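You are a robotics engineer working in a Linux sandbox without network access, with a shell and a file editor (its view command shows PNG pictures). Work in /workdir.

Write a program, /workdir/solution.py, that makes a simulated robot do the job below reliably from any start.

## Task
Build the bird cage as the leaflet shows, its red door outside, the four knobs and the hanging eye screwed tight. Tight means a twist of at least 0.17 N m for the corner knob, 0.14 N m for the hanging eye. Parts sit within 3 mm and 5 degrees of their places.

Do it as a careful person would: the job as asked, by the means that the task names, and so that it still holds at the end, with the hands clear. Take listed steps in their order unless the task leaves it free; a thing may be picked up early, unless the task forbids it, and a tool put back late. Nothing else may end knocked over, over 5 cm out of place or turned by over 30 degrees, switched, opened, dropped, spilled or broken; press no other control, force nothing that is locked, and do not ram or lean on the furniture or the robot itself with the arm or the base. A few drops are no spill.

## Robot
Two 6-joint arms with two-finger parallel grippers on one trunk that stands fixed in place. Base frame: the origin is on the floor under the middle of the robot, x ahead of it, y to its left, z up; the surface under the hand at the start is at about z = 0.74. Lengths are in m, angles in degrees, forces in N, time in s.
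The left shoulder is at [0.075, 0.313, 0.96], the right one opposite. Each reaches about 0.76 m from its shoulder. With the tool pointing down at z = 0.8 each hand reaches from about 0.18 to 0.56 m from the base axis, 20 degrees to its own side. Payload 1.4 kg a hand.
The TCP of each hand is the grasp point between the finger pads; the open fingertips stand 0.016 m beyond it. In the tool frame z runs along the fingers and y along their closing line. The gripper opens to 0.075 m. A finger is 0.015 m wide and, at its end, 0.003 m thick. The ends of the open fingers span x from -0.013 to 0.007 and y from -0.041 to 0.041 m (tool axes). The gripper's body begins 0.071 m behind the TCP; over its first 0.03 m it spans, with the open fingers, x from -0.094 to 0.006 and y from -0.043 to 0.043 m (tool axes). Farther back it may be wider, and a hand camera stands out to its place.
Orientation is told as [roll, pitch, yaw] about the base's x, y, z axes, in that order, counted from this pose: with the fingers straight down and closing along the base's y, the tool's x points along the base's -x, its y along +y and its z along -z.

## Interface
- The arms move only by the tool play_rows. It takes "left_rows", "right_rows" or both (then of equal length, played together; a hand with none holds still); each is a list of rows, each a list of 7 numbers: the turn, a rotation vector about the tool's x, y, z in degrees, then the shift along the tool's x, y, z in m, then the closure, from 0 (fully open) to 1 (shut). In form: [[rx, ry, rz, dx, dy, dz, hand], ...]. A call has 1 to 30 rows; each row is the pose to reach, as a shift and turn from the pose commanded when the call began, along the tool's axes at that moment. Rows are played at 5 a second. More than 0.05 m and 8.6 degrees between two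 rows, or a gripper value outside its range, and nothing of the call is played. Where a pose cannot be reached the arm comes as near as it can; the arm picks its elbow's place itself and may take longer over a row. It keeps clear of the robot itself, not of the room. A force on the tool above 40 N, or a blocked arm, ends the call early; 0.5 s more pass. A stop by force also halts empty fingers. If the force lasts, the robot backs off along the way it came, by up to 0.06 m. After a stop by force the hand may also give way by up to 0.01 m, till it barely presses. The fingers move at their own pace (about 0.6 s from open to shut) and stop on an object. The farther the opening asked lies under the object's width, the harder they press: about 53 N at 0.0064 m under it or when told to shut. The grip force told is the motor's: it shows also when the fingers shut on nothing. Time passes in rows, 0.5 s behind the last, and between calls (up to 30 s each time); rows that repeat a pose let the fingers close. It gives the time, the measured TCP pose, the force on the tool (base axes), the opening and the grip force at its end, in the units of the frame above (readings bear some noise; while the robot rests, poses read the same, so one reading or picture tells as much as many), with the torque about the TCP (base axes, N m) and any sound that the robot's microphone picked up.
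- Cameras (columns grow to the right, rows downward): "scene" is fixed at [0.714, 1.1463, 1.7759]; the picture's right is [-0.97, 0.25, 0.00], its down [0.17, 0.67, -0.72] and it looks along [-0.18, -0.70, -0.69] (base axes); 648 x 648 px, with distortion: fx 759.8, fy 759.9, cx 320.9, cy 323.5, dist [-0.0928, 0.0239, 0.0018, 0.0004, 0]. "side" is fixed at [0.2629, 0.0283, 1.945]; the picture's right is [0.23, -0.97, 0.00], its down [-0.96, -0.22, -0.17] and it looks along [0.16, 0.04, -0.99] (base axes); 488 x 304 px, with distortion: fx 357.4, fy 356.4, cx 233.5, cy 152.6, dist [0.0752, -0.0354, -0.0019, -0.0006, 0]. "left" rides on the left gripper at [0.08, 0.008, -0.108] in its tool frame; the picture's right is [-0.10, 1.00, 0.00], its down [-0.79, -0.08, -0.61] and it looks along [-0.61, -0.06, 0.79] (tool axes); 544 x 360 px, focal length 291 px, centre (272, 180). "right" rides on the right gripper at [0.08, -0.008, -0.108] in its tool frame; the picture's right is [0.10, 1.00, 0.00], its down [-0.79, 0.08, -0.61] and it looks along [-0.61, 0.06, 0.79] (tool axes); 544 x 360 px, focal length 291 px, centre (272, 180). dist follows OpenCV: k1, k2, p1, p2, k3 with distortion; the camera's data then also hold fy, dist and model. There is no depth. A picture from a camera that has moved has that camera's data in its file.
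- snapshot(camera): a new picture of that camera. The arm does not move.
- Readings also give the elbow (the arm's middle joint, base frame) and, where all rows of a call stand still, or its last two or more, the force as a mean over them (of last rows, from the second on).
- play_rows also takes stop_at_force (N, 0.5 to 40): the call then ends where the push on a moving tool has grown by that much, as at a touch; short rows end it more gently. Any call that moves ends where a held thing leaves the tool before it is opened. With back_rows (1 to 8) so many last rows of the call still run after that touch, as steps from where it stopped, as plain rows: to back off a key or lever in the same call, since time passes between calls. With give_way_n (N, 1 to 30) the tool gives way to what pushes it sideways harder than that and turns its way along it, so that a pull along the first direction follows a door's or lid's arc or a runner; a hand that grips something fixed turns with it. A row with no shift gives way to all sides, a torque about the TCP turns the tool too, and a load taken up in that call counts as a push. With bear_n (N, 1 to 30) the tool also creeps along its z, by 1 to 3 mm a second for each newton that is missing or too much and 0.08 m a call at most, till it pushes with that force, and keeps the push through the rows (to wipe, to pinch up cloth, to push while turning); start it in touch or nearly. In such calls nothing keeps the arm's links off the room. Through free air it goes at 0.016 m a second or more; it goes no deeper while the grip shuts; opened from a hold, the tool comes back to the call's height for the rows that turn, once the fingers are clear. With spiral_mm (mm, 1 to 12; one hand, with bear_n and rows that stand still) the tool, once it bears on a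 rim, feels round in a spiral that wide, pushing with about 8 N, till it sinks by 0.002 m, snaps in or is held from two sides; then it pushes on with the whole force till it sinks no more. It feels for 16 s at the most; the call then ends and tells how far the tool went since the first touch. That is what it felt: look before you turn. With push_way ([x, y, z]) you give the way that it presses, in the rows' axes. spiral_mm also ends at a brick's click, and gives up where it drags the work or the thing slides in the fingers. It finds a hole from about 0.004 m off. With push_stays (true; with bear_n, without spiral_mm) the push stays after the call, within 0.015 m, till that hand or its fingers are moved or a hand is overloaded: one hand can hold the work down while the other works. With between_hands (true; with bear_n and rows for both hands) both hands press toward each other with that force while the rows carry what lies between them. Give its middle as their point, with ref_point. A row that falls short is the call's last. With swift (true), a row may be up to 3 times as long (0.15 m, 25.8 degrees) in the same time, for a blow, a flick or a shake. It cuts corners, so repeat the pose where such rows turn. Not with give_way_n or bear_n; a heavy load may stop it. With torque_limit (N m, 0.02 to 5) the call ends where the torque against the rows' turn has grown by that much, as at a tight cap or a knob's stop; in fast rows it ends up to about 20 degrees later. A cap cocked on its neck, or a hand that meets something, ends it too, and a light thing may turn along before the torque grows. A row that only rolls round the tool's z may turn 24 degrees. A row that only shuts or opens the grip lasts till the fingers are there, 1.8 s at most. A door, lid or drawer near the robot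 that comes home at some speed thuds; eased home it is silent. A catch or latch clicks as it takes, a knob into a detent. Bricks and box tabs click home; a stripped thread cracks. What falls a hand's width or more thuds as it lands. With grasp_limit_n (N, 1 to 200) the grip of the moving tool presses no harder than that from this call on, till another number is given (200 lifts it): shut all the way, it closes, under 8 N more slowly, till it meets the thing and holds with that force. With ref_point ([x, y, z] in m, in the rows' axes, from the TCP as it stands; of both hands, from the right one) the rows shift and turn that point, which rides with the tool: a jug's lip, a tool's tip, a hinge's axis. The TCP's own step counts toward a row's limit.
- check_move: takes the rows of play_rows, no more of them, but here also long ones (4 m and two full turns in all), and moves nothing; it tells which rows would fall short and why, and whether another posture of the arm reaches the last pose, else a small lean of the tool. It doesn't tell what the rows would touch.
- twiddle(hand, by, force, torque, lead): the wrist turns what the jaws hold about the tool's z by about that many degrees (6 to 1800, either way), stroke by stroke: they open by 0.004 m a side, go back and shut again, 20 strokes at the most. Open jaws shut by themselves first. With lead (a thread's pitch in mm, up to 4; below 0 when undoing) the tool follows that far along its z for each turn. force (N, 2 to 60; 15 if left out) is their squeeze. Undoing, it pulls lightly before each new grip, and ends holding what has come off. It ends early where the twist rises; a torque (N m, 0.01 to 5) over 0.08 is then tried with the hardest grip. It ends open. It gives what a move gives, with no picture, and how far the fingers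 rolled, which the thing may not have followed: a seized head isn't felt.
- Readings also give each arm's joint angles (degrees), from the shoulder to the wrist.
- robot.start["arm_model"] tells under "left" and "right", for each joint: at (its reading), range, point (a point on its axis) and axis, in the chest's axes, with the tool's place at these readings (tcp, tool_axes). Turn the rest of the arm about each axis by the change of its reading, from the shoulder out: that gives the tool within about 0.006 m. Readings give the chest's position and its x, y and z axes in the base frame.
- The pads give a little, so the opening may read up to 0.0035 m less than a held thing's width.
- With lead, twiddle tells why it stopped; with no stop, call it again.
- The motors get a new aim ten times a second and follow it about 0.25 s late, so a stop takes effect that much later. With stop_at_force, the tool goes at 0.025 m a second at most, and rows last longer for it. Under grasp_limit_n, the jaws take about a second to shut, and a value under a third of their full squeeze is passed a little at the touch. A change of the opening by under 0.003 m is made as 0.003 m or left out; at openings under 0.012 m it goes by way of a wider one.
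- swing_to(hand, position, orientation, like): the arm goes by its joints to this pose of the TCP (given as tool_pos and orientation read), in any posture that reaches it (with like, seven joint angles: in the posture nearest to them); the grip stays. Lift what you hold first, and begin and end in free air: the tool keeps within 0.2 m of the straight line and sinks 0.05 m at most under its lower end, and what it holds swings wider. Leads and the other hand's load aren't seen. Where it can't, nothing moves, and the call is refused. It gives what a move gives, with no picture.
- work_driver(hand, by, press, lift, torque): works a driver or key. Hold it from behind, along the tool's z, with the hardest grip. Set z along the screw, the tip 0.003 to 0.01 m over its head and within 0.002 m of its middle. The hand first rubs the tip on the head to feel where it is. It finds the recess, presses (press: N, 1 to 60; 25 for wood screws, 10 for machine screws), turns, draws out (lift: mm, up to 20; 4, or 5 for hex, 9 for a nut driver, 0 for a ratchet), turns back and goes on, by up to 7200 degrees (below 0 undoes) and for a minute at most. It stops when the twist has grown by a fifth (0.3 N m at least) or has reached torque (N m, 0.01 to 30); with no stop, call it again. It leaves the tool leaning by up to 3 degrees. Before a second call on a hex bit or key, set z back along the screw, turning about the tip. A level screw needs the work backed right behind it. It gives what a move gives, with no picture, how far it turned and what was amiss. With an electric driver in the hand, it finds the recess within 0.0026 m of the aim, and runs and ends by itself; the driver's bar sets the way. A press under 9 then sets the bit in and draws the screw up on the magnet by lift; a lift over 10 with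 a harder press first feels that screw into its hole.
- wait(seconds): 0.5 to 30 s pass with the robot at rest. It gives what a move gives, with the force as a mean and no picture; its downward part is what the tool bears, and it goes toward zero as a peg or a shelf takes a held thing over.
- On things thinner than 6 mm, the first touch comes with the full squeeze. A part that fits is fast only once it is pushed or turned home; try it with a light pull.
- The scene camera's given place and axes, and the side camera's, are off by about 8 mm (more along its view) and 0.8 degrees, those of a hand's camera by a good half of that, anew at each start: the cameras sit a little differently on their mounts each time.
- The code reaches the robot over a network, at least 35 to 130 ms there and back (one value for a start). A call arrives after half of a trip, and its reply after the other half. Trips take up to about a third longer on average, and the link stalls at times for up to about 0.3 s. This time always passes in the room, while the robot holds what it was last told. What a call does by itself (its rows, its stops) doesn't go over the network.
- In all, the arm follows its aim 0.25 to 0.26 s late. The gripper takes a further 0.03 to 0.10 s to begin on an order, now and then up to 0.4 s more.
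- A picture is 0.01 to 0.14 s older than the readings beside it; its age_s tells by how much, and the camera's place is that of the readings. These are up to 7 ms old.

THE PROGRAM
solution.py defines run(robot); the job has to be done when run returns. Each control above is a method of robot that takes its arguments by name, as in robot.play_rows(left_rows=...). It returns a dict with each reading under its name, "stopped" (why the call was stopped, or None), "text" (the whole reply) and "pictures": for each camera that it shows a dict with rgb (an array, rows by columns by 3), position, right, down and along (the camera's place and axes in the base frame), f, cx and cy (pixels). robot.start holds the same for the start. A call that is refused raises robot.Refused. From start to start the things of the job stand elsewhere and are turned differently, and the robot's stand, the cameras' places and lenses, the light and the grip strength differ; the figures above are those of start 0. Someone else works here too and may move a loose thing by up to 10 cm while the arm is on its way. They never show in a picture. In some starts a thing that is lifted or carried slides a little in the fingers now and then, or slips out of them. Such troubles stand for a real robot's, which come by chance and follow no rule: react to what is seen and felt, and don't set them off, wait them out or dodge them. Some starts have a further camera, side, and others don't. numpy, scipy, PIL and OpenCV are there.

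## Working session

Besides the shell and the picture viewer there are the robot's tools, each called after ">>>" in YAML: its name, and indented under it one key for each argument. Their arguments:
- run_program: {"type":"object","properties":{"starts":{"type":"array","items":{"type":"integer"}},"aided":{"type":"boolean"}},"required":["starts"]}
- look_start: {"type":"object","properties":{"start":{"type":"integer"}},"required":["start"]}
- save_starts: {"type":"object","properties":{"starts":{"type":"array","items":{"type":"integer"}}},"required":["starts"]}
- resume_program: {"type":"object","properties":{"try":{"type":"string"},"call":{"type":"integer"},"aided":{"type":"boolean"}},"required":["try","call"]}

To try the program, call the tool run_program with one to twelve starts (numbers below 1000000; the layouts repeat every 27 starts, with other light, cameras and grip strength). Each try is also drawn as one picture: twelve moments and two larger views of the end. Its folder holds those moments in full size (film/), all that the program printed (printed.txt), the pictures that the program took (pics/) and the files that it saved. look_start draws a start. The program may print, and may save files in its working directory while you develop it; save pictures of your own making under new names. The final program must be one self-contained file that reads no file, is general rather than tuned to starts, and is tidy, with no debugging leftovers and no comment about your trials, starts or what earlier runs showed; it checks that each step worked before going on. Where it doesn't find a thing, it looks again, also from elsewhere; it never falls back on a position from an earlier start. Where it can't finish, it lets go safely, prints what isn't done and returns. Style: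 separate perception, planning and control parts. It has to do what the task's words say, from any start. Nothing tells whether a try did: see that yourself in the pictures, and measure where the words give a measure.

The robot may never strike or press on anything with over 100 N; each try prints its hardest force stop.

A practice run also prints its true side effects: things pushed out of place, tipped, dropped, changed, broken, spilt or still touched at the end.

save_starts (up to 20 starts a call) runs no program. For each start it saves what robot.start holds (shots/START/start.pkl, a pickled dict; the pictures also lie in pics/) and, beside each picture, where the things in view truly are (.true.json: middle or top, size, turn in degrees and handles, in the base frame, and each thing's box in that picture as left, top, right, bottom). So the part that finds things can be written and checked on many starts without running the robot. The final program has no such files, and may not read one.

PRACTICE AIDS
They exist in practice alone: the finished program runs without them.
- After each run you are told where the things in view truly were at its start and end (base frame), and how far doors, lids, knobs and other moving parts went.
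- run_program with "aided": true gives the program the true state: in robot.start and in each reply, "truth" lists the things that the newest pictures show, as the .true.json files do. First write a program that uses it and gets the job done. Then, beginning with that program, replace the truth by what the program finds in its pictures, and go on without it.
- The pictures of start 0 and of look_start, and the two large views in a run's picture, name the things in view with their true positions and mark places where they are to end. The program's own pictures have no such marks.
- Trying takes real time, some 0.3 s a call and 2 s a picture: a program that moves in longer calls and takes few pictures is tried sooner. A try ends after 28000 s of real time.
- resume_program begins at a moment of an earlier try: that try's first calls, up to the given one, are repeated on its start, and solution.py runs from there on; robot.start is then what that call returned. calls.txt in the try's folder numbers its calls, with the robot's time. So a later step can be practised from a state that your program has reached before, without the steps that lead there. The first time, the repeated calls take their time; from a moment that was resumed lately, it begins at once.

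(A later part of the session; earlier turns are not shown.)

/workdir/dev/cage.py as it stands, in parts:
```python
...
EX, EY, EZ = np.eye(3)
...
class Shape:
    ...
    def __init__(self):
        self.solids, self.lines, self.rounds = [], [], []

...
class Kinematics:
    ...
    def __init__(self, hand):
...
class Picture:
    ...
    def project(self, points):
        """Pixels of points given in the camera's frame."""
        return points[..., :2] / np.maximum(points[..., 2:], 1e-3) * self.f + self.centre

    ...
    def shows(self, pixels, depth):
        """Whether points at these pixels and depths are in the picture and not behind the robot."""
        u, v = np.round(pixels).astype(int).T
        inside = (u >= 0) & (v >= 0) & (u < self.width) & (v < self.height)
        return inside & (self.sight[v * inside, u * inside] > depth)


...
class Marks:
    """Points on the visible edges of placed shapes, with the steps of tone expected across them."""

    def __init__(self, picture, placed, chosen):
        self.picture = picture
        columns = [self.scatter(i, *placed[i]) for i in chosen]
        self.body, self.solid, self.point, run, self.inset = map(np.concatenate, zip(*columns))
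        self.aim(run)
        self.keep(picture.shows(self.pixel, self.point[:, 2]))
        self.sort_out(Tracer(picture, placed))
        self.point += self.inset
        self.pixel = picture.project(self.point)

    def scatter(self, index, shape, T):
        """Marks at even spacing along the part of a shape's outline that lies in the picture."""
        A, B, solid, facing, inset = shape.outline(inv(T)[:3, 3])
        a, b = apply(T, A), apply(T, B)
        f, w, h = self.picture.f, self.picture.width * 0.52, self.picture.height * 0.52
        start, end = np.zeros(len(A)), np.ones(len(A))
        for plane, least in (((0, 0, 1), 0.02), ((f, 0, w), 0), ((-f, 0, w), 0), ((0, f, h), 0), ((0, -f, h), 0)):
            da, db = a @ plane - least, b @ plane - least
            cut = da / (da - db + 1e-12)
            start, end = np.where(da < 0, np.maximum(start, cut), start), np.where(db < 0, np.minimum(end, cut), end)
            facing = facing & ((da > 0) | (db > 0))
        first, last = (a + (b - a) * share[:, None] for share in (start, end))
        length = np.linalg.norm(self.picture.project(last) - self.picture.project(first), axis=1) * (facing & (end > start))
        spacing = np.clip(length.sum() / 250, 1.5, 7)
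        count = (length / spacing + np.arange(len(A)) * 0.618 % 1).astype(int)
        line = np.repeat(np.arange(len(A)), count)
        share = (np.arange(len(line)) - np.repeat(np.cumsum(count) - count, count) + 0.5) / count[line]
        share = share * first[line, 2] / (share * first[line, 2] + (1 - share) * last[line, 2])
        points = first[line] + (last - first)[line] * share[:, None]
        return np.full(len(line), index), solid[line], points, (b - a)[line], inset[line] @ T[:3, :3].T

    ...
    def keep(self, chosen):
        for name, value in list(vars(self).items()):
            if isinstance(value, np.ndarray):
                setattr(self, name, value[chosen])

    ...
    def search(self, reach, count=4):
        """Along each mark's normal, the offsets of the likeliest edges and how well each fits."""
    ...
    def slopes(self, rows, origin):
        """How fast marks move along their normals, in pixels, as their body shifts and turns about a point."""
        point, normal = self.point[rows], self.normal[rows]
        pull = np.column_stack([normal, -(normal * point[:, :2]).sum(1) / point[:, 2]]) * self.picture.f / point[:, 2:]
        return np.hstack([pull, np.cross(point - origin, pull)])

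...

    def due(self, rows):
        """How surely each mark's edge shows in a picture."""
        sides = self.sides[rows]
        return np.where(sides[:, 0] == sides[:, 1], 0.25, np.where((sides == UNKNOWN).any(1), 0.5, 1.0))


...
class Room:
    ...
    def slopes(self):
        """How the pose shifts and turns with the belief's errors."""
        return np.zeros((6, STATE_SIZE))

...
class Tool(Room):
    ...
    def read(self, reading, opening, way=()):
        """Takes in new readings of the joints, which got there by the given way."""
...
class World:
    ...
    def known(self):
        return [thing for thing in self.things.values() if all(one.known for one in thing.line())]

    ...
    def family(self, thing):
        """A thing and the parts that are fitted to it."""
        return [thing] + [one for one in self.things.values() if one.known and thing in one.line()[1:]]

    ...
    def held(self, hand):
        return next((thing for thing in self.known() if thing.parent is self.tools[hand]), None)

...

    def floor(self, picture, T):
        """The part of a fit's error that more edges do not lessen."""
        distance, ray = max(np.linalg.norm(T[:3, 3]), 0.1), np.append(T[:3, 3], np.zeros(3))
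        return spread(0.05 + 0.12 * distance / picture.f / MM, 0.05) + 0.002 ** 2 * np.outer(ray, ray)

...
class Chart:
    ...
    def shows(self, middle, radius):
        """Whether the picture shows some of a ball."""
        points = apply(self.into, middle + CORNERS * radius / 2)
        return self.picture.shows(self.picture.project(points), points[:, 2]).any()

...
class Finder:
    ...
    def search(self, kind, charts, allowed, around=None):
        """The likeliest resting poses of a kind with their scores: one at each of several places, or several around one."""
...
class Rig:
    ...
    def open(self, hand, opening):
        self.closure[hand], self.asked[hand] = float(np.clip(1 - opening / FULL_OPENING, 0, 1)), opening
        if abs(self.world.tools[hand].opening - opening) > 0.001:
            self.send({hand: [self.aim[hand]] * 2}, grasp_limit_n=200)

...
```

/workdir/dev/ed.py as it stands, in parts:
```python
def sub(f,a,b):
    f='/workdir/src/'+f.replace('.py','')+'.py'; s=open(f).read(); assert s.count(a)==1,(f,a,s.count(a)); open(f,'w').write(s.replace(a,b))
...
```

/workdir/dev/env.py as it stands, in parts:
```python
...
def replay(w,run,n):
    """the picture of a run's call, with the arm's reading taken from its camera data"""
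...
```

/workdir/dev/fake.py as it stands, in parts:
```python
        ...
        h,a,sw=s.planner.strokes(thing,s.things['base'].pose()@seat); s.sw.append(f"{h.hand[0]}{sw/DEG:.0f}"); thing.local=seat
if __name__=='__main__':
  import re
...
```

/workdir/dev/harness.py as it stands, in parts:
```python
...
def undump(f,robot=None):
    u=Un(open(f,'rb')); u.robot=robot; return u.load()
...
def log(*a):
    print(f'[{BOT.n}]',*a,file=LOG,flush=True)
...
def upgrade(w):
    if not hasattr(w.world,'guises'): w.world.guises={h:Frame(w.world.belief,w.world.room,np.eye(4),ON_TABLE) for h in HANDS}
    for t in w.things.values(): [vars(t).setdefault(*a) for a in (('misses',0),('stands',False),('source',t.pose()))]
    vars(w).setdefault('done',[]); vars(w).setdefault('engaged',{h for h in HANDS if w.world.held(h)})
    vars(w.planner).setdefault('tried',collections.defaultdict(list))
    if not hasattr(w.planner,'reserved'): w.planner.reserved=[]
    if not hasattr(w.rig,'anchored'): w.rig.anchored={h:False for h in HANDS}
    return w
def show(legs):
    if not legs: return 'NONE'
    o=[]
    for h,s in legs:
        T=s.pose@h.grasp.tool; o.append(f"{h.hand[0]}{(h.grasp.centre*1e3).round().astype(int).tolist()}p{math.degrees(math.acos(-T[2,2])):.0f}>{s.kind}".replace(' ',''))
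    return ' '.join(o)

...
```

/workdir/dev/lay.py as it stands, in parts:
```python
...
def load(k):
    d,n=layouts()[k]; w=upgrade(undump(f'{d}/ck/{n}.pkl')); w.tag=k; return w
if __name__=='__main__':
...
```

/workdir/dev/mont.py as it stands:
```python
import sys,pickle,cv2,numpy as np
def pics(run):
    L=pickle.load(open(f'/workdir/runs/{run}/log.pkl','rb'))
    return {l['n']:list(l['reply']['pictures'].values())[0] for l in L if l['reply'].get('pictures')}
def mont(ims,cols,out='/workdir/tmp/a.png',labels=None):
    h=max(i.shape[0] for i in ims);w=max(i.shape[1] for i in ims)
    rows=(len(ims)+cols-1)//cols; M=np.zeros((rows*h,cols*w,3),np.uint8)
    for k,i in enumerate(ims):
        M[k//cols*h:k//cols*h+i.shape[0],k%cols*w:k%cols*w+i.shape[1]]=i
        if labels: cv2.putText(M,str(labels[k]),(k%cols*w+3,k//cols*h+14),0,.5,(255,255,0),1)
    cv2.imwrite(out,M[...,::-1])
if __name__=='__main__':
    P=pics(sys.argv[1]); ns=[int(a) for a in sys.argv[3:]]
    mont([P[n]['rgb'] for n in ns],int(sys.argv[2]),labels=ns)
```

```bash
cd /workdir/runs; sed -n '/^#1429 /,/^#1437 /p' 041_start95/trace.txt | grep -E "^#|left_ori|left_open|left_grip|left_wrist|stopped|sound|heard" | cut -c1-140 | tr '\n' ' ' | sed 's/#/\n#/g'; echo; cd ../dev; for s in 041_start106 041_start107 041_start92 041_start54 040_start56 040_start71 040_start74 040_start80 040_start88; do echo "== $s"; ./L $s | awk '/route eye/{f=1} f' | grep -E "strokes|stroke |extra|screwed" | tail -9 | cut -c1-50 | sed -E 's/\[[-0-9. |]*$//; s/^\[[0-9]+\] +//' | tr '\n' ';'; echo; done
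```

```text
#1429 play_rows {'grasp_limit_n': 22, 'torque_limit': 0.14, 'left_rows': 18} left_orientation: [-2.0, -44.9, -78.1] left_wrist_torque: [-0.08, -0.18, 0.11] left_opening: 0.0043 left_grip_force: 24.6 
#1430 play_rows {'grasp_limit_n': 200, 'left_rows': 16} left_orientation: [2.1, -43.3, 9.1] left_wrist_torque: [-0.02, 0.05, -0.01] left_opening: 0.0459 left_grip_force: 0.1 
#1431 snapshot {'camera': 'left'} 
#1432 play_rows {'grasp_limit_n': 22, 'torque_limit': 0.14, 'left_rows': 18} left_orientation: [-1.9, -45.1, -77.7] left_wrist_torque: [-0.01, -0.05, 0.07] left_opening: 0.0313 left_grip_force: 19.9 
#1433 play_rows {'grasp_limit_n': 200, 'left_rows': 16} left_orientation: [2.1, -42.9, 9.4] left_wrist_torque: [-0.04, 0.01, -0.03] left_opening: 0.0465 left_grip_force: 0.1 
#1434 snapshot {'camera': 'left'} 
#1435 play_rows {'grasp_limit_n': 22, 'torque_limit': 0.14, 'left_rows': 18} left_orientation: [-0.2, -43.4, -75.0] left_wrist_torque: [0.15, -0.23, 0.74] left_opening: 0.0155 left_grip_force: 23.6 
#1436 play_rows {'grasp_limit_n': 22, 'left_rows': 8} left_orientation: [0.0, -43.5, -80.8] left_wrist_torque: [0.07, -0.29, 0.68] left_opening: 0.0174 left_grip_force: 24.5 
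#1437 play_rows {'grasp_limit_n': 200, 'left_rows': 2} 
== 041_start106
stroke 13 31.7 90 0.1 0 ;stroke 14 4.2 90 0.06 0 ;stroke 15 31.7 69 -0.1 0 ;strokes left 45 -308.4224625156719 40.0;stroke 0 4.2 6 0.11 1 ;extra 0.27;strokes right 45 -148.85129647621386 90.0;stroke 0 4.3 2 0.09 2 ;screwed 2 ;
== 041_start107
stroke 0 4.1 56 0.07 0 ;stroke 1 4.3 90 0.06 0 ;stroke 2 31.6 21 -0.13 0 ;strokes left 45 -269.0996261438441 70.0;stroke 0 4.2 8 0.01 1 ;extra 0.65;strokes left 45 74.82380841625215 59.999999;stroke 0 4.3 3 0.17 2 ;screwed 2 [-0.2 -0.2 1.1 | 0.2 0.0 76.5];
== 041_start92
stroke 0 3.9 20 0.07 0 ;strokes left 45 -261.1455724310893 80.0;stroke 0 31.6 79 0.06 0 ;strokes left 45 110.41728256900691 90.0;stroke 0 4.3 41 0.14 1 ;extra 0.49;strokes left 45 58.705576503267004 40.0;stroke 0 4.3 1 0.07 2 ;screwed 2 [-0.1 0.6 1.3 | -0.4 0.1 60.3];
== 041_start54
stroke 0 4.2 83 -0.01 0 ;strokes right 45 140.4553863088515 50.0;stroke 0 31.5 50 0.16 0 ;strokes right 45 -179.48932386615863 80.0;stroke 0 4.2 4 0.09 1 ;extra 0.28;strokes right 45 164.55272856929952 70.0;stroke 0 4.6 3 0.23 2 ;screwed 2 [0.3 1.0 1.2 | 0.5 -0.1 165.5];
== 040_start56
stroke 12 4.3 92 0.08 0 ;stroke 13 31.9 90 0.11 0 ;stroke 14 4.3 92 0.11 0 ;stroke 15 31.9 91 0.1 0 ;stroke 16 4.3 19 -0.02 1 ;extra 0.27;strokes left 45 80.16456561702358 70.0;stroke 0 4.3 2 0.04 2 ;screwed 2 [0.6 1.9 1.4 | 1.4 -1.7 81.2];
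== 040_start71
stroke 14 31.9 90 0.1 0 ;stroke 15 4.2 90 0.07 0 ;stroke 16 31.6 21 -0.07 0 ;strokes left 45 -268.4253859816203 80.0;stroke 0 4.2 6 -0.03 1 ;extra 0.37;strokes left 45 74.48845858226329 70.0;stroke 0 4.3 2 0.13 2 ;screwed 2 [-0.8 -1.0 1.3 | -0.2 0.4 74.7];
== 040_start74
stroke 0 4.0 59 -0.03 0 ;strokes left 45 -295.8936815908665 50.0;stroke 0 31.0 58 0.21 0 ;strokes left 45 106.87137843302446 90.0;stroke 0 4.2 14 -0.01 1 ;extra 0.24;strokes left 45 83.38521973448495 70.0;stroke 0 4.3 4 0.05 2 ;screwed 2 [-0.1 -0.2 1.0 | -0.3 0.6 81.1];
== 040_start80
stroke 1 4.2 85 0.04 0 ;strokes right 45 -154.85754383346364 90.0;stroke 0 16.8 42 0.07 0 ;strokes left 45 -294.42017934293176 50.0;stroke 0 22.0 26 0.22 1 ;extra 0.52;strokes left 45 74.56853633338628 59.999999;stroke 0 3.8 4 0.08 2 ;screwed 2 [-1.6 -0.6 0.1 | 0.5 -0.1 75.6];
== 040_start88
stroke 12 4.2 93 0.1 0 ;stroke 13 31.6 91 0.08 0 ;stroke 14 4.2 93 0.11 0 ;stroke 15 31.4 91 0.06 0 ;stroke 16 4.2 32 -0.08 1 ;extra 0.29;strokes left 45 69.28947040729176 59.999999;stroke 0 4.4 6 0.26 2 ;screwed 2 [-0.2 0.6 1.3 | 0.5 -0.1 69.4];
```

```bash
cd /workdir/dev; grep -l "cup . does not go in" ../runs/04[01]*/log.txt; for s in 040_start78 040_start68 041_start107; do echo == $s; ./L $s 150 | awk '/route cup/{b=""} {b=b"\n"$0} /cup . does not go in/{print b; exit}' | grep -E "down|seen|ERR" | tail -11; done
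```

```text
../runs/040_start85/log.txt
../runs/041_start107/log.txt
== 040_start78
== 040_start68
== 041_start107
[332]   seen [-0.5 -1.9 12.6 | 0.2 -0.2 0.1]
[333] down [-3.3 -1.5 8.2 | 0.1 0.2 -0.3]
[334]     left 0.43 ERR [22.   0.5  0.1] tilt e0.5 t1 yaw e-0.2 t-7 true [ 34.7 -32.8  42. ]
[335]     right 0.3 ERR [21.8  0.5  0.5] tilt e0.9 t1 yaw e-0.3 t-7 true [ 34.7 -32.8  42. ]
[335]   seen [-3.3 -1.2 8.5 | 0.6 -0.7 -0.3]
[337]     left 0.47 ERR [21.8  0.   1.2] tilt e0.4 t1 yaw e-0.0 t-7 true [ 40.5 -31.   45. ]
[337]   seen [2.4 -0.0 12.2 | -0.2 -0.4 -0.0]
[338] down [0.3 1.3 8.1 | -0.1 0.1 -0.2]
[339]     left 0.52 ERR [21.7  0.3  0. ] tilt e0.7 t0 yaw e-0.2 t-8 true [ 38.7 -29.7  42. ]
[340]     right 0.31 ERR [21.5  0.1  0.5] tilt e1.1 t0 yaw e-0.1 t-8 true [ 38.7 -29.7  42. ]
[340]   seen [0.4 1.7 8.5 | 1.0 -0.5 -0.1]
```

```bash
cd /workdir/dev; grep -E "TROUBLE" ../runs/04[01]*/log.txt | grep -v "no way" | sed -E 's/.*runs\/(...)_start([0-9]+)\/log.txt:\[([0-9]+)\] TROUBLE the /\1_\2:\3 /' | cut -c1-75 | grep -i "cup\|roof\|tray\|perch\|doorway" | grep -v "41_54:...* roof" | tr '\n' ';'; echo; ./L 040_start85 150 | awk '/route cup/{b=""} {b=b"\n"$0} /cup . does not go in/{print b; exit}' | grep -E "down|seen|ERR" | head -14;  ./L 041_start107 150 | sed -n '/^\[258\]/,/^\[300\]/p' | grep -v "views" | head -50
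```

```text
040_54:684 doorway is not to be seen;040_54:782 doorway is not to be seen;040_54:876 doorway is not to be seen;040_79:108 tray is not as it was thought to be;040_79:783 roof does not go in;040_80:162 cup 1 is not as it was thought to be;040_85:384 cup 2 does not go in;040_85:518 cup 2 does not go in;040_85:618 cup 2 does not go in;041_107:258 right hand does not get to the cup 2;041_107:340 cup 2 does not go in;
[287]     right 0.55 ERR [-0.3 -1.  -0.6] tilt e1.0 t0 yaw e15.3 t-15 true [320.7   3.3  45. ]
[289]     right 0.33 ERR [-1.   0.6 -0.5] tilt e0.2 t1 yaw e44.9 t14 true [ 61.4 -33.7  72. ]
[292]     left 0.65 ERR [-1.1  0.1  0.9] tilt e0.2 t1 yaw e44.8 t14 true [ 62.1 -32.4  50. ]
[295]     right 0.33 ERR [-1.2  0.   0.9] tilt e0.3 t1 yaw e44.7 t14 true [ 62.1 -32.4  50. ]
[297]     left 0.46 ERR [-1.2 -0.2  1. ] tilt e0.6 t1 yaw e44.7 t14 true [ 62.1 -32.4  50. ]
[300]     right 0.32 ERR [-1.3 -0.3  1. ] tilt e0.6 t1 yaw e44.6 t14 true [ 62.1 -32.4  50. ]
[302]     left 0.35 ERR [-1.3 -0.4  1. ] tilt e0.9 t1 yaw e44.5 t14 true [ 62.1 -32.4  50. ]
[305]     right 0.33 ERR [-0.4 -0.1  1.1] tilt e0.9 t1 yaw e44.5 t14 true [ 61.1 -32.7  50. ]
[305]   seen [1.0 -1.8 17.1 | 0.2 -0.9 -0.5]
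[306] down [-1.6 0.4 16.1 | -0.1 0.2 -0.0]
[307]     left 0.46 ERR [-0.6 -0.5 -0.1] tilt e0.6 t1 yaw e44.8 t15 true [ 60.2 -29.9  50. ]
[310]     right 0.35 ERR [-0.6 -0.7  0.8] tilt e0.8 t1 yaw e44.6 t14 true [ 59.2 -30.2  50. ]
[310]   seen [-1.2 0.2 16.8 | 0.4 -0.6 -0.4]
[312]     left 0.41 ERR [-0.5 -1.1  1.2] tilt e0.1 t1 yaw e-44.9 t15 true [ 60.2 -29.9  50. ]
[258] TROUBLE the right hand does not get to the cup 2
[261] route cup 2 1.3 r[0,0,21]p30>seat
[267] at [-2.1 -3.0 0.4 | 0.3 -0.1 -0.5] -0.8
[269]     right 0.5 ERR [22.4 -2.   0.6] tilt e1.4 t0 yaw e40.8 t42 true [178.4  64.   43. ]
[269] hold [-0.7 0.1 0.5 | -0.2 -1.7 0.2]
[271]     right 0.34 ERR [20.8 -1.5 -0.8] tilt e1.0 t2 yaw e-0.2 t1 true [ 40.  -30.1  72. ]
[271] hold [0.4 -0.0 0.1 | 0.2 1.1 0.2]
[271] CHECKPOINT over 657s 656r 145c 379M 266m
[274]     left 0.35 ERR [21.8 -1.3  0.2] tilt e1.4 t2 yaw e0.1 t1 true [ 40.  -30.1  71. ]
[274] top [2.1 -0.2 37.2 | 0.9 -1.1 0.1] [-0.01 -0.04  0.21 -0.22  0.07 -0.03]
[275] hover [1.0 0.2 16.3 | -0.1 0.0 -0.2]
[277]     left 0.44 ERR [21.8 -0.3  0.3] tilt e0.5 t0 yaw e0.0 t1 true [ 40.  -30.1  50. ]
[278]     right 0.3 ERR [21.7 -0.3  0.2] tilt e0.5 t0 yaw e0.6 t1 true [ 40.  -30.1  50. ]
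[278]   doubt 0.94
[280]     left 0.66 ERR [22.2 -0.3  0. ] tilt e0.7 t0 yaw e0.6 t1 true [ 40.  -30.1  50. ]
[281]     right 0.3 ERR [22.1 -0.3  0.1] tilt e0.7 t0 yaw e0.7 t1 true [ 40.  -30.1  50. ]
[281]   doubt 0.82
[283]     left 0.44 ERR [22.4 -0.2 -0.3] tilt e1.0 t0 yaw e0.7 t1 true [ 40.  -30.1  50. ]
[284]     right 0.32 ERR [22.3 -0.4 -0.3] tilt e0.9 t0 yaw e0.9 t1 true [ 40.  -30.1  50. ]
[284]   doubt 0.75
[284]   seen [2.6 0.7 15.7 | 0.5 -0.8 0.9]
[285] down [0.2 -0.7 7.6 | -0.2 0.3 -0.2]
[286]     left 0.45 ERR [23.   0.8 -0.3] tilt e1.1 t0 yaw e-0.1 t-1 true [ 37.4 -31.5  42. ]
[287]     right 0.37 ERR [23.  -0.   0.3] tilt e1.1 t0 yaw e0.3 t-1 true [ 37.4 -31.5  42. ]
[287]   seen [0.6 -0.3 8.3 | 0.7 -0.9 0.3]
[288] hover [0.8 -0.4 13.4 | -0.2 0.1 0.0]
[289]     left 0.43 ERR [22.4 -0.2  0.4] tilt e0.1 t1 yaw e0.2 t-1 true [ 38.2 -31.   47. ]
[289]   seen [0.7 -0.1 13.4 | 0.1 0.0 0.2]
[290] down [-1.1 0.1 8.1 | -0.2 0.2 0.1]
[291]     left 0.47 ERR [22.6  1.5  0. ] tilt e0.7 t0 yaw e0.3 t-2 true [ 36.5 -31.9  42. ]
[292]     right 0.35 ERR [22.5  1.1  0.4] tilt e0.8 t0 yaw e0.6 t-2 true [ 36.5 -31.9  42. ]
[292]   seen [-0.8 0.2 8.4 | 0.3 -0.7 0.7]
[293] hover [1.9 -2.6 9.6 | -0.3 -0.5 0.1]
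[294]     left 0.46 ERR [22.3  0.2  0.6] tilt e0.8 t1 yaw e0.1 t-3 true [ 39.6 -33.7  43. ]
[294]   seen [2.1 -2.5 9.6 | -0.1 -0.8 0.1]
[295] down [-1.6 -1.2 8.2 | 0.1 0.1 -0.1]
[296]     left 0.47 ERR [22.8  0.6  0.1] tilt e1.1 t0 yaw e-0.1 t-3 true [ 35.6 -32.4  42. ]
[297]     right 0.34 ERR [22.7 -0.   0.5] tilt e1.2 t0 yaw e0.1 t-3 true [ 35.6 -32.4  42. ]
[297]   seen [-1.5 -1.2 8.5 | 1.0 -0.7 0.1]
[298] hover [0.3 0.3 11.9 | 0.0 0.1 -0.0]
[300]     left 0.36 ERR [22.5 -0.1  0.8] tilt e0.2 t1 yaw e0.1 t-3 true [ 38.2 -31.   45. ]
```

```bash
cd /workdir/dev; cat env.py ed.py xfull.py; head -5 ../runs/041_start92/calls.txt; ls ../runs/041_start92/ck | tr '\n' ' '; cat ../runs/041_start92/pics/$(ls ../runs/041_start92/pics | sed -n 41p) | head -c 600; df -h /workdir | tail -1
```

```text
import os
os.environ['OMP_NUM_THREADS']='1';os.environ['OPENBLAS_NUM_THREADS']='1'
import glob,pickle,json,time,sys
_s=''.join(open(f).read() for f in sorted(glob.glob('/workdir/src/*.py')))
if open('/workdir/dev/cage.py').read()!=_s: open(f'/tmp/c{os.getpid()}','w').write(_s); os.system(f'cp /tmp/c{os.getpid()} /workdir/dev/c{os.getpid()}; mv /workdir/dev/c{os.getpid()} /workdir/dev/cage.py')
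import cage,harness
from harness import *
np.set_printoptions(precision=2,suppress=True,linewidth=200)
from mont import mont
def start_of(n): return pickle.load(open(f'/workdir/shots/{n}/start.pkl','rb'))
def reading_of(d,h):
    T=pose(d[h+'_tool_pos'],Rotation.from_euler('xyz',d[h+'_orientation'],degrees=True).as_matrix()@TOOL_DOWN)
    return Kinematics(h).inverse(T)
def world_of(d):
    w=World()
    for h in HANDS: w.tools[h].read(reading_of(d,h),d[h+'_opening']); w.tools[h].lash[:]=0
    return w
def truth(start):
    T={}
    for f in glob.glob(f'/workdir/shots/{start}/pics/*.true.json'):
        for t in json.load(open(f))['things']: T[(t['name'],tuple(t['centre']))]=t
    nm={'cage base':'base','cage floor insert':'tray','short cage panel':'short','long cage panel':'long','doorway cage panel':'doorway','corner post':'post','perch':'perch','seed cup':'cup','cage roof':'roof','cage door':'door'}
    return [(nm[t['name']],t) for t in T.values()]
def ideal(rack=(.63,.33)):
    w=World()
    def put(n,T,par=None): t=w.things[n]; t.reset(par or w.room,T,ON_TABLE); t.known=True; return t
    r=put('rack',flat_pose(*rack,0)); put('table',pose((.0055,-.264,0)),r); put('leaflet',flat_pose(rack[0]+.13,rack[1]-.31,0))
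    for n,T in SLOTS.items(): put(n,T,r)
    for t in w.tools.values(): t.arm.foot[:3,:3]=np.eye(3)
    w.put=put; P=Planner(w); P.surveyed=True
    return w,P
def replay(w,run,n):
    """the picture of a run's call, with the arm's reading taken from its camera data"""
    d=glob.glob(f'/workdir/runs/{run}*')[0]; calls=[int(l[1:].split()[0]) for l in open(d+'/trace.txt') if l[0]=='#' and ' snapshot ' in l]
    fs=sorted((f for f in glob.glob(d+'/pics/*.png') if not f.split('/')[-1].startswith('000')),key=lambda f:int(f.split('/')[-1].split('_')[0]))
    if len(fs)!=len(calls): print('COUNT',len(fs),len(calls))
    f=fs[calls.index(n)]; cam=f[:-4].split('_')[-1]; j=json.load(open(f[:-4]+'.json')); j['rgb']=cv2.imread(f)[...,::-1].copy()
    if cam in HANDS:
        k=Kinematics(cam); w.tools[cam].read(k.inverse(Picture(j).given@inv(k.mount)),w.tools[cam].opening)
    return w.world.take(cam,j)
def sub(f,a,b):
    f='/workdir/src/'+f.replace('.py','')+'.py'; s=open(f).read(); assert s.count(a)==1,(f,a,s.count(a)); open(f,'w').write(s.replace(a,b))
def between(f,a,b,new):
    """replaces from a up to (not including) b"""
    f='/workdir/src/'+f.replace('.py','')+'.py'; s=open(f).read(); assert s.count(a)==1,(f,a,s.count(a)); i=s.index(a); j=s.index(b,i+len(a)) if b else len(s); open(f,'w').write(s[:i]+new+s[j:])
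def run(robot):
    try: cage.run(begin(robot,states=False)); log('END')
    except Exception: log(traceback.format_exc())
1 0.8 s swing_to
2 1.7 s swing_to
3 5.0 s play_rows
4 9.0 s play_rows
5 9.1 s snapshot
1008.pkl 1127.pkl 1138.pkl 1268.pkl 128.pkl 1281.pkl 1359.pkl 1371.pkl 142.pkl 1495.pkl 164.pkl 188.pkl 204.pkl 216.pkl 238.pkl 250.pkl 276.pkl 291.pkl 308.pkl 321.pkl 354.pkl 366.pkl 385.pkl 395.pkl 412.pkl 424.pkl 441.pkl 452.pkl 53.pkl 534.pkl 547.pkl 564.pkl 604.pkl 621.pkl 638.pkl 649.pkl 666.pkl 678.pkl 695.pkl 723.pkl 739.pkl 752.pkl 775.pkl 78.pkl 788.pkl 97.pkl 996.pkl T128.pkl T130.pkl T188.pkl T480.pkl T491.pkl T510.pkl T520.pkl T53.pkl T57.pkl T60.pkl T78.pkl T80.pkl T81.pkl {"position": [0.3163, -0.2342, 0.9985], "right": [0.7246, -0.0194, 0.6889], "down": [0.1519, -0.9705, -0.1871], "along": [0.6722, 0.2403, -0.7003], "f": 290.7, "cx": 272.0, "cy": 180.0, "age_s": 0.027}/dev/vda        252G  9.5G   72G  12% /
```

```bash
cd /workdir/dev; cat > /tmp/e.py <<'E'
from ed import *
sub('d_see','''    def due(self, rows):
        """How surely each mark's edge shows in a picture."""''','''    def sweep(self, way, shifts, rng):
        """For each of some shifts of their body along a way, how many of the marks that would show it find an edge, and of how many."""
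        rates = self.slopes(slice(None), np.zeros(3))[:, :3] @ way * self.point[:, 2] / self.picture.f
        rows = rng.permutation(np.flatnonzero(np.abs(rates) > 0.3))[:200]
        if not len(rows):
            return np.zeros((2, len(shifts)))
        self.keep(np.tile(rows, len(shifts)))
        self.point += np.outer(np.repeat(shifts, len(rows)), way)
        self.pixel = self.picture.project(self.point)
        self.search(2, 2)
        found = (self.fits / (1 + (self.offsets / 1.4) ** 2) ** 2).max(1)
        due = self.due(slice(None)) * self.picture.shows(self.pixel, self.point[:, 2])
        return np.array([found * due, due * np.maximum(due, 0.5)]).reshape(2, len(shifts), -1).sum(2)

    def due(self, rows):
        """How surely each mark's edge shows in a picture."""''')
sub('f_world','''    def floor(self, picture, T):''','''    def profile(self, pictures, thing, axis, shifts):
        """For each of some shifts of a thing along one of its axes, the share of the edges across that axis that pictures show."""
        things, counts = self.known(), np.array([[0.0], [3.0]])
        for picture in pictures:
            placed = self.placed(picture, things)
            marks = Marks(picture, placed, [things.index(one) for one in self.family(thing)])
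            counts = counts + marks.sweep(placed[things.index(thing)][1][:3, :3] @ axis, shifts, self.rng)
        self.counts = counts  # dev
        return counts[0] / counts[1]

    def floor(self, picture, T):''')
E
python /tmp/e.py; cat > t3.py <<'E'
from env import *
def rep(tag,w,pics,thing,axis,lo=-.035,hi=.035):
    s=np.arange(lo,hi,.0005); t=time.time(); p=w.world.profile(pics,thing,axis,s); here=p[np.abs(s)<.002].max(); far=np.where(np.abs(s)>.003,p,0); k=far.argmax()
    return f"{tag} {thing.name} here {here:.2f} (n{w.world.counts[1][np.abs(s).argmin()]:.0f}) far {far[k]:.2f} at {s[k]*1e3:.1f}", here, far[k]
if __name__=='__main__':
  for run in sys.argv[1:]:
    d=glob.glob(f'/workdir/runs/{run}')[0]; L=open(d+'/log.txt').read().split('\n'); out=[]
    for l in L:
        if 'CHECKPOINT over' in l:
            n=int(l[1:].split(']')[0]); w=upgrade(undump(f'{d}/ck/{n}.pkl')); pic=replay(w,run,n); th=w.world.held(pic.name)
            for a in ([(th,EZ)]+[(w.things['base'],x) for x in (EX,EY)]):
                s,h,f=rep(n,w,[pic],*a)
                if f>max(.15,h): print(run,s,flush=True)
E
time python t3.py 041_start92 041_start107 041_start54 040_start56 2>&1 | tail -60
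```

```text
Traceback (most recent call last):
  File "/workdir/dev/t3.py", line 12, in <module>
    s,h,f=rep(n,w,[pic],*a)
          ~~~^^^^^^^^^^^^^^
  File "/workdir/dev/t3.py", line 3, in rep
    s=np.arange(lo,hi,.0005); t=time.time(); p=w.world.profile(pics,thing,axis,s); here=p[np.abs(s)<.002].max(); far=np.where(np.abs(s)>.003,p,0); k=far.argmax()
                                               ^^^^^^^^^^^^^^^
AttributeError: 'World' object has no attribute 'profile'Traceback (most recent call last):
  File "/tmp/e.py", line 1, in <module>
    from ed import *
ModuleNotFoundError: No module named 'ed'

real	0m0.443s
user	0m0.335s
sys	0m0.049s
```

```bash
cd /workdir/dev; python - < /tmp/e.py; time python t3.py 041_start92 041_start107 041_start54 040_start56 2>&1 | tail -60
```

```text
041_start92 452 post 4 here 0.00 (n4) far 0.19 at -16.5
041_start92 1281 base here 0.14 (n6) far 0.30 at 4.5
041_start107 271 base here 0.02 (n75) far 0.26 at 22.0
041_start107 362 base here 0.03 (n75) far 0.29 at 20.0
041_start54 138 base here 0.18 (n69) far 0.24 at 10.0
041_start54 138 base here 0.16 (n73) far 0.47 at 3.5
041_start54 1122 knob 2 here 0.21 (n66) far 0.28 at 15.0
040_start56 390 post 3 here 0.00 (n4) far 0.16 at -23.5
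real	0m11.254s
user	0m10.584s
sys	0m1.172s
```

```bash
cd /workdir/dev; python - <<'E'
from ed import *
sub('d_see','''    def __init__(self, picture, placed, chosen):
        self.picture = picture
        columns = [self.scatter(i, *placed[i]) for i in chosen]''','''    def __init__(self, picture, placed, chosen, widest=7):
        self.picture = picture
        columns = [self.scatter(i, *placed[i], widest) for i in chosen]''')
sub('d_see','''    def scatter(self, index, shape, T):
        """Marks at even spacing along''','''    def scatter(self, index, shape, T, widest):
        """Marks at even spacing, in pixels at most so wide, along''')
sub('d_see','np.clip(length.sum() / 250, 1.5, 7)','np.clip(length.sum() / 250, 1.5, widest)')
sub('f_world','[things.index(one) for one in self.family(thing)])\n            counts','[things.index(one) for one in self.family(thing)], 2.5)\n            counts')
E
cat > t4.py <<'E'
from t3 import *
for run in sys.argv[1:]:
    d=glob.glob(f'/workdir/runs/{run}')[0]; L=open(d+'/log.txt').read().split('\n'); o=[]
    for i,l in enumerate(L):
        if re.search(r'CHECKPOINT (post|short|long|doorway|cup|perch|tray|roof|door)',l) and '  left [' in L[i-1]:
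            n=int(l[1:].split(']')[0]); w=upgrade(undump(f'{d}/ck/{n}.pkl')); th=w.things[' '.join(l.split()[2:]).rsplit(' ',5)[0]] if len(l.split())>7 else w.things[' '.join(l.split()[2:-2])]
            ns=[int(x.split()[1]) for x in L[:i] if x.startswith('    see')]; ns=sorted(set(ns))[-4:]
            pics={}
            for k in ns[::-1]:
                p=replay(w,run,k); pics.setdefault(p.name,p)
            s,h,f=rep(n,w,list(pics.values()),th,EZ,-.002,.03); o.append(('**' if f>h else '')+s.replace('here ','').replace('far ',''))
    print(run,' | '.join(o))
E
sed -i 's/^from env import \*/from env import *\nimport re/' t3.py; python t3.py 041_start92 041_start107 040_start56 036_start27 040_start79 2>&1 | tail -30; python t4.py 041_start54 041_start95 041_start106
```

```text
041_start92 452 post 4 here 0.00 (n6) far 0.37 at -15.5
041_start92 1281 base here 0.14 (n14) far 0.50 at 5.0
041_start107 271 base here 0.03 (n76) far 0.23 at 22.0
041_start107 362 base here 0.03 (n70) far 0.34 at 20.0
040_start56 390 post 3 here 0.00 (n6) far 0.30 at -21.5
036_start27 136 base here 0.22 (n76) far 0.27 at 4.0
036_start27 338 post 1 here 0.00 (n8) far 0.43 at -13.0
036_start27 378 post 1 here 0.00 (n8) far 0.45 at -10.0
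036_start27 378 base here 0.56 (n69) far 0.63 at -3.5
036_start27 410 post 1 here 0.00 (n8) far 0.56 at -7.5
036_start27 705 base here 0.17 (n46) far 0.36 at 4.5
040_start79 364 base here 0.31 (n50) far 0.35 at 3.0
040_start79 626 door here 0.29 (n4) far 0.29 at -30.0
040_start79 626 base here 0.03 (n91) far 0.15 at 9.0
040_start79 669 base here 0.11 (n89) far 0.28 at 7.0
041_start54 155 tray 0.16 (n104) 0.04 at 5.0 | 216 cup 1 0.18 (n122) 0.09 at 5.5 | 263 cup 2 0.22 (n61) 0.05 at 8.5 | 295 perch 1 0.34 (n100) 0.11 at 11.5 | 326 perch 2 0.15 (n92) 0.04 at 9.5 | 359 post 1 0.17 (n30) 0.14 at 3.5 | **387 post 2 0.04 (n12) 0.13 at 11.0 | 417 post 3 0.14 (n20) 0.08 at 3.5 | 447 post 4 0.19 (n20) 0.02 at 5.5 | 517 short 1 0.48 (n132) 0.21 at 3.5 | 548 short 2 0.34 (n103) 0.12 at 3.5 | **596 long 0.12 (n214) 0.18 at 3.5 | 644 doorway 0.39 (n90) 0.14 at 13.5 | 739 door 0.39 (n64) 0.08 at 3.5 | 1110 roof 0.29 (n253) 0.07 at 20.0
041_start95 214 tray 0.28 (n107) 0.07 at 3.5 | 252 cup 1 0.20 (n62) 0.08 at 3.5 | **291 cup 2 0.09 (n54) 0.11 at 4.5 | 323 perch 1 0.42 (n118) 0.12 at 9.5 | 351 perch 2 0.36 (n102) 0.05 at 12.0 | 409 post 1 0.13 (n20) 0.07 at 4.0 | 438 post 2 0.10 (n22) 0.08 at 5.0 | 467 post 3 0.10 (n26) 0.08 at 3.5 | 497 post 4 0.07 (n32) 0.05 at 3.5 | 530 short 1 0.41 (n120) 0.34 at 3.5 | 561 short 2 0.36 (n114) 0.20 at 3.5 | 606 long 0.33 (n207) 0.12 at 3.5 | 651 doorway 0.39 (n122) 0.16 at 3.5 | 736 door 0.31 (n56) 0.15 at 3.5 | 782 roof 0.32 (n256) 0.02 at 26.0
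041_start106 **181 tray 0.22 (n122) 0.24 at 3.5 | 219 cup 1 0.20 (n110) 0.09 at 10.5 | 259 cup 2 0.21 (n78) 0.17 at 3.5 | 301 perch 1 0.50 (n96) 0.10 at 16.0 | 331 perch 2 0.44 (n67) 0.14 at 3.5 | **366 post 1 0.00 (n11) 0.10 at 20.5 | 394 post 2 0.17 (n23) 0.03 at 15.5 | 422 post 3 0.13 (n20) 0.04 at 3.5 | 452 post 4 0.13 (n24) 0.02 at 3.5 | 483 short 1 0.58 (n108) 0.12 at 4.5 | 514 short 2 0.37 (n117) 0.14 at 3.5 | 559 long 0.22 (n208) 0.17 at 3.5 | 602 doorway 0.35 (n131) 0.21 at 3.5 | 682 door 0.27 (n22) 0.11 at 3.5 | 725 roof 0.41 (n235) 0.09 at 3.5
```

```bash
cd /workdir/dev; cat > bot.py <<'E'
import re,glob,sys,collections
R=collections.defaultdict(list)
for d in sorted(sum((glob.glob(f'/workdir/runs/{p}*') for p in sys.argv[1:]),[])):
    what='';z=None;j=''
    for l in open(d+'/log.txt'):
        m=re.search(r'route (\w+)',l)
        if m: what=m.group(1)
        m=re.match(r'\[\d+\]   seen \[\S+ \S+ (\S+)',l)
        if m: z=float(m.group(1))
        m=re.match(r'\[\d+\]   left \[\S+ \S+ (\S+)',l)
        if m: R[what].append((z,float(m.group(1))))
for k,v in R.items():
    z=sorted(a for a,b in v); print(k,len(v),'z',z[0],z[len(z)//2],' high:',[(a,b) for a,b in v if a>(3 if k not in('knob','eye') else 8.5)])
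E
python bot.py 038 040 041; sed -n '/^class Kinematics/,$p' ../src/c_arm.py | head -90; sed -n 1,25p ../src/c_arm.py
```

```text
tray 23 z -0.2 1.5  high: []
cup 47 z -0.8 0.5  high: []
perch 46 z -0.7 -0.0  high: []
post 88 z -0.6 1.2  high: [(7.4, 0.4), (3.7, 0.3), (20.8, 0.2), (4.7, 0.4), (3.7, 0.2), (5.7, 0.2), (4.4, 0.1), (5.9, 0.2), (3.8, 0.1), (3.9, 0.2), (3.8, 0.1), (4.6, 0.2), (4.0, 0.0), (3.2, 0.3), (6.2, -0.0), (16.8, 16.6), (4.6, 0.0), (4.1, 0.2)]
short 44 z -1.1 0.2  high: []
long 22 z -0.6 -0.1  high: [(8.7, 0.1)]
doorway 21 z -0.6 -0.1  high: []
door 16 z -0.2 0.7  high: []
roof 25 z 0.3 1.3  high: [(3.6, 3.6), (6.7, 6.3), (5.9, 6.0), (6.1, 6.1), (6.4, 6.4), (6.7, 5.5), (6.1, 5.3), (6.2, 5.6), (5.9, 5.2), (6.1, 0.3)]
knob 60 z 5.2 6.5  high: [(9.1, 8.9), (9.5, 6.1)]
eye 12 z 3.6 4.9  high: []
class Kinematics:
    """One arm's joints, and its links as balls."""

    def __init__(self, hand):
        self.side = 1 if hand == "left" else -1
        self.foot = pose((0.06, 0.3 * self.side, 0.96))
        self.mount = pose((0.0797, 0.0077 * self.side, -0.1085), Rotation.from_matrix([
            (-0.0975 * self.side, -0.787, -0.6092), (0.9952, -0.077 * self.side, -0.0597 * self.side),
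            (0, -0.6121, 0.7907)]).as_matrix())
        body = [(x, y, -84, 20) for x in (-77, -44, -11) for y in (-27, 0, 27)] + [(-44, 0, z, 31) for z in (-118, -145, -172)]
        body += [(-82, 0, -110, 16), (88, 8 * self.side, -118, 19)] + chain((-8, 0, -121), (70, 7 * self.side, -119), 7, 8)
        links = [(1, chain((0, 0, 60), (0, 0, 264), 47, 5)), (2, chain((-45, 0, 30), (-60, 0, 215), 38, 6)),
                 (3, [(0, -12, 0, 36), (0, 12, 0, 36), (-52, 0, 30, 26), (-60, 0, 72, 36)]), (6, body)]
        self.link = np.concatenate([np.full(len(balls), link) for link, balls in links])
        self.balls = np.vstack([balls for _, balls in links]) * MM
        finger = []
        for z in (12.8, 9.5, 5.8, 1.5, -4, -11, -20, -31, -44, -57):
            front, back, thick = (np.interp(-z, -FINGER[:, 0], FINGER[:, k]) for k in (1, 2, 3))
            count = int((front - back) / max(thick, 5)) + 1
            finger += chain((front - thick / 2, thick / 2, z), (back + thick / 2, thick / 2, z), thick / 2, count)
        self.finger = np.array(finger + [(-6, 12, -72, 13), (-44, 12, -72, 13), (-80, 12, -72, 13)]) * MM

    def frames(self, q):
        """For rows of joint angles, the axes and origins of the six links and the tool."""
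        q = np.atleast_2d(q)
        R = [self.foot[:3, :3] @ turns(2, -self.side * q[:, 0])]
        p = [np.tile(self.foot[:3, 3], (len(q), 1))]
        for k, offset in ((1, (0.02, 0, 0)), (2, (0, 0, UPPER_ARM)), (3, FOREARM)):
            p.append(p[-1] + R[-1] @ offset)
            R.append(R[-1] @ turns(1, q[:, k]))
        p += [p[-1] + R[-1][:, :, 2] * WRIST_LINK] * 2
        R.append(R[-1] @ turns(0, -self.side * q[:, 4]))
        R.append(R[-1] @ turns(1, q[:, 5]))
        R.append(R[-1] @ rot_x(self.side * math.pi / 2))
        p.append(p[-1] + R[-1] @ WRIST_TO_TCP)
        return np.stack(R, 1), np.stack(p, 1)

    def forward(self, q):
        """The tool's pose for joint angles, or a stack of poses for rows of them."""
        R, p = self.frames(q)
        T = np.tile(np.eye(4), (len(R), 1, 1))
        T[:, :3, :3], T[:, :3, 3] = R[:, 6], p[:, 6]
        return T if np.ndim(q) == 2 else T[0]

    def axes(self, R):
        return np.stack([-self.side * R[:, 0, :, 2], R[:, 1, :, 1], R[:, 2, :, 1], R[:, 3, :, 1],
                         -self.side * R[:, 4, :, 0], R[:, 5, :, 1]], 1)

    def jacobian(self, q):
        """The tool's shift and turn for each joint's turn."""
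        R, p = self.frames(q)
        axes = self.axes(R)[0]
        return np.vstack([np.cross(axes, p[0, 6] - p[0, :6]).T, axes.T])

    def weight(self, q):
        """The torque that the arm's own weight puts on each joint."""
        R, p = self.frames(q)
        axes, torque = self.axes(R), np.zeros((len(R), 6))
        for link, centre, mass in MASSES:
            arms = (p[:, link] + R[:, link] @ centre)[:, None] - p[:, :6]
            torque += (axes * np.cross(arms, -9.8 * mass * EZ)).sum(2) * (np.arange(6) <= link)
        return torque.reshape(np.shape(q))

    def inverse(self, T):
        """Joint angles for a pose of the tool or a stack of them; nan where the arm is too short."""
        stack = inv(self.foot) @ T.reshape(-1, 4, 4)
        wrist = stack[:, :3, 3] - stack[:, :3, :3] @ WRIST_TO_TCP
        heading = np.arctan2(wrist[:, 1], wrist[:, 0])
        R = turns(2, -heading) @ stack[:, :3, :3]
        sway = np.arccos(np.clip(-self.side * R[:, 1, 2], -1, 1))
        lean = wrap(np.arctan2(R[:, 0, 2], R[:, 2, 2]) - 2.2) + 2.2
        rest = turns(0, self.side * sway) @ turns(1, -lean) @ R @ rot_x(-self.side * math.pi / 2)
        out = np.hypot(wrist[:, 0], wrist[:, 1]) - 0.02 - WRIST_LINK * np.sin(lean)
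        up, fore = wrist[:, 2] - WRIST_LINK * np.cos(lean), np.linalg.norm(FOREARM)
        cos = (out ** 2 + up ** 2 - UPPER_ARM ** 2 - fore ** 2) / (2 * UPPER_ARM * fore)
        bend = np.where(np.abs(cos) <= 1, np.arccos(np.clip(cos, -1, 1)), np.nan)
        shoulder = np.arctan2(out, up) - np.arctan2(fore * np.sin(bend), UPPER_ARM + fore * np.cos(bend))
        elbow = bend + math.atan2(-FOREARM[0], FOREARM[2])
        q = np.stack([-self.side * heading, shoulder, elbow, lean - shoulder - elbow, sway,
                      np.arctan2(rest[:, 0, 2], rest[:, 0, 0])], 1)
        return q.reshape(T.shape[:-2] + (6,))

    def fingers(self, opening):
        one = self.finger + (0, opening / 2, 0, 0)
        return np.vstack([one, one * (1, -1, 1, 1)])

    def body(self, q, opening, extra=np.zeros((0, 4))):
        """The centres and radii of the balls of the links, the fingers and extra balls on the tool."""
        R, p = self.frames(q)
        balls = np.vstack([self.balls, self.fingers(opening), extra])

# ---------------------------------------------------------------------------- geometry: the arms

LIMITS = np.array([[-148, 173], [-88, 118], [2, 175], [-88, 88], [2, 178], [-118, 118]]) * DEG
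UPPER_ARM, FOREARM, WRIST_LINK = 0.264, np.array([-0.06, 0, 0.245]), 0.0741
WRIST_TO_TCP = np.array([0.044, 0, 0.1663])
TOOL_DOWN = np.diag([-1.0, 1.0, -1.0])
FULL_OPENING = 0.075
# A finger's profile in mm: z, x of the straight edge, x of the flared edge, thickness, pad's setback.
FINGER = np.array([
    (13.8, 6.6, -5.4, 2.5, 0.2), (10.8, 6.5, -7.7, 3.3, 0.15), (5.8, 6.4, -12.4, 4.2, 0.15), (-2.2, 6.4, -19.8, 5.65, 0.35),
    (-12.2, 6.5, -28.2, 7.4, 0.9), (-22.2, 6.7, -37.1, 11.4, 1.5), (-32.2, 6.7, -44.8, 15.55, 1.8),
    (-44.2, 6.8, -53.5, 20.6, 1.9), (-56.0, 6.8, -88.0, 24.0, 1.9)])
# The links' masses: link, centre of mass, kg.
MASSES = ((1, (0, 0, 0.13), 0.6), (2, (-0.05, 0, 0.12), 0.6), (3, (0, 0, 0.04), 0.35), (5, (0, 0, 0), 0.35),
          (6, (-0.04, 0, -0.11), 0.7))


def tool_axes(pitch, yaw, roll=0.0):
    """The tool leaning by pitch from straight down toward the heading yaw, rolled about its fingers."""
    return rot_z(yaw) @ rot_y(-pitch) @ TOOL_DOWN @ rot_z(roll)


def turns(axis, angles):
    """Rotation matrices about a coordinate axis, one for each angle."""
```

```bash
cd /workdir; grep -l "spiral\|bear_n" runs/*/trace.txt runs/*/solution.py dev/*.py 2>/dev/null | head; ls runs | tr '\n' ' ' | cut -c1-1500; ls dev | tr '\n' ' '
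```

```text
003_start0 004_start8 005_start19 006_start6 007_start1 007_start2 007_start3 008_start1 009_start1 010_start1 010_start12 011_start1 011_start12 012_start1 013_start12 014_start12 015_start12 016_start12 017_start12 018_start12 019_start12 020_start12 021_start12 022_start12 023_start12 024_start12 025_start12 026_start12 027_start12 028_start12 029_start12 030_start12 031_start12 032_start12 033_start27 033_start28 033_start29 033_start30 033_start31 033_start32 033_start33 033_start34 033_start35 034_start27 034_start28 034_start35 034_start36 034_start37 034_start38 034_start39 034_start40 034_start41 034_start42 034_start43 034_start44 035_start27 035_start28 035_start29 035_start30 036_start27 036_start28 036_start29 036_start30 037_start45 037_start46 037_start47 037_start48 037_start49 037_start50 037_start51 037_start52 038_start45 038_start46 038_start47 038_start48 038_start49 039_start50 039_start51 039_start52 039_start53 039_start58 039_start59 039_start60 039_start61 039_start62 039_start63 040_start54 040_start56 040_start65 040_start68 040_start69 040_start71 040_start74 040_start78 040_start79 040_start80 040_start85 040_start88 041_start105 041_start106 041_start107 041_start54 041_start85 041_start92 041_start95 041_start96 042_start108 
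L S __pycache__ am1.py am2.py am3.py am4.py att.py ba.py bot.py build.sh built.py cage.py cal.py cal2.py cal3.py cal4.py col.py e.py e1.py e2.py e3.py e4.py e5.py e6.py e7.py ed.py env.py explib.py fake.py fd.py fd2.py final.py fing.py fing2.py fr.py fr2.py harness.py kin0.py kit0.py knobs.py lay.py lib2.py meet.py mont.py ov.py resurvey.py retr.py routes.py slides.py smoke.py st.py t.py t1.py t2.py t3.py t4.py tmp_find.py top.py tv.py vs.py why.py x1.py x10.py x2.py x3.py x4.py x5.py x6.py x7.py x8.py x9.py xfull.py xsurvey.py 
```

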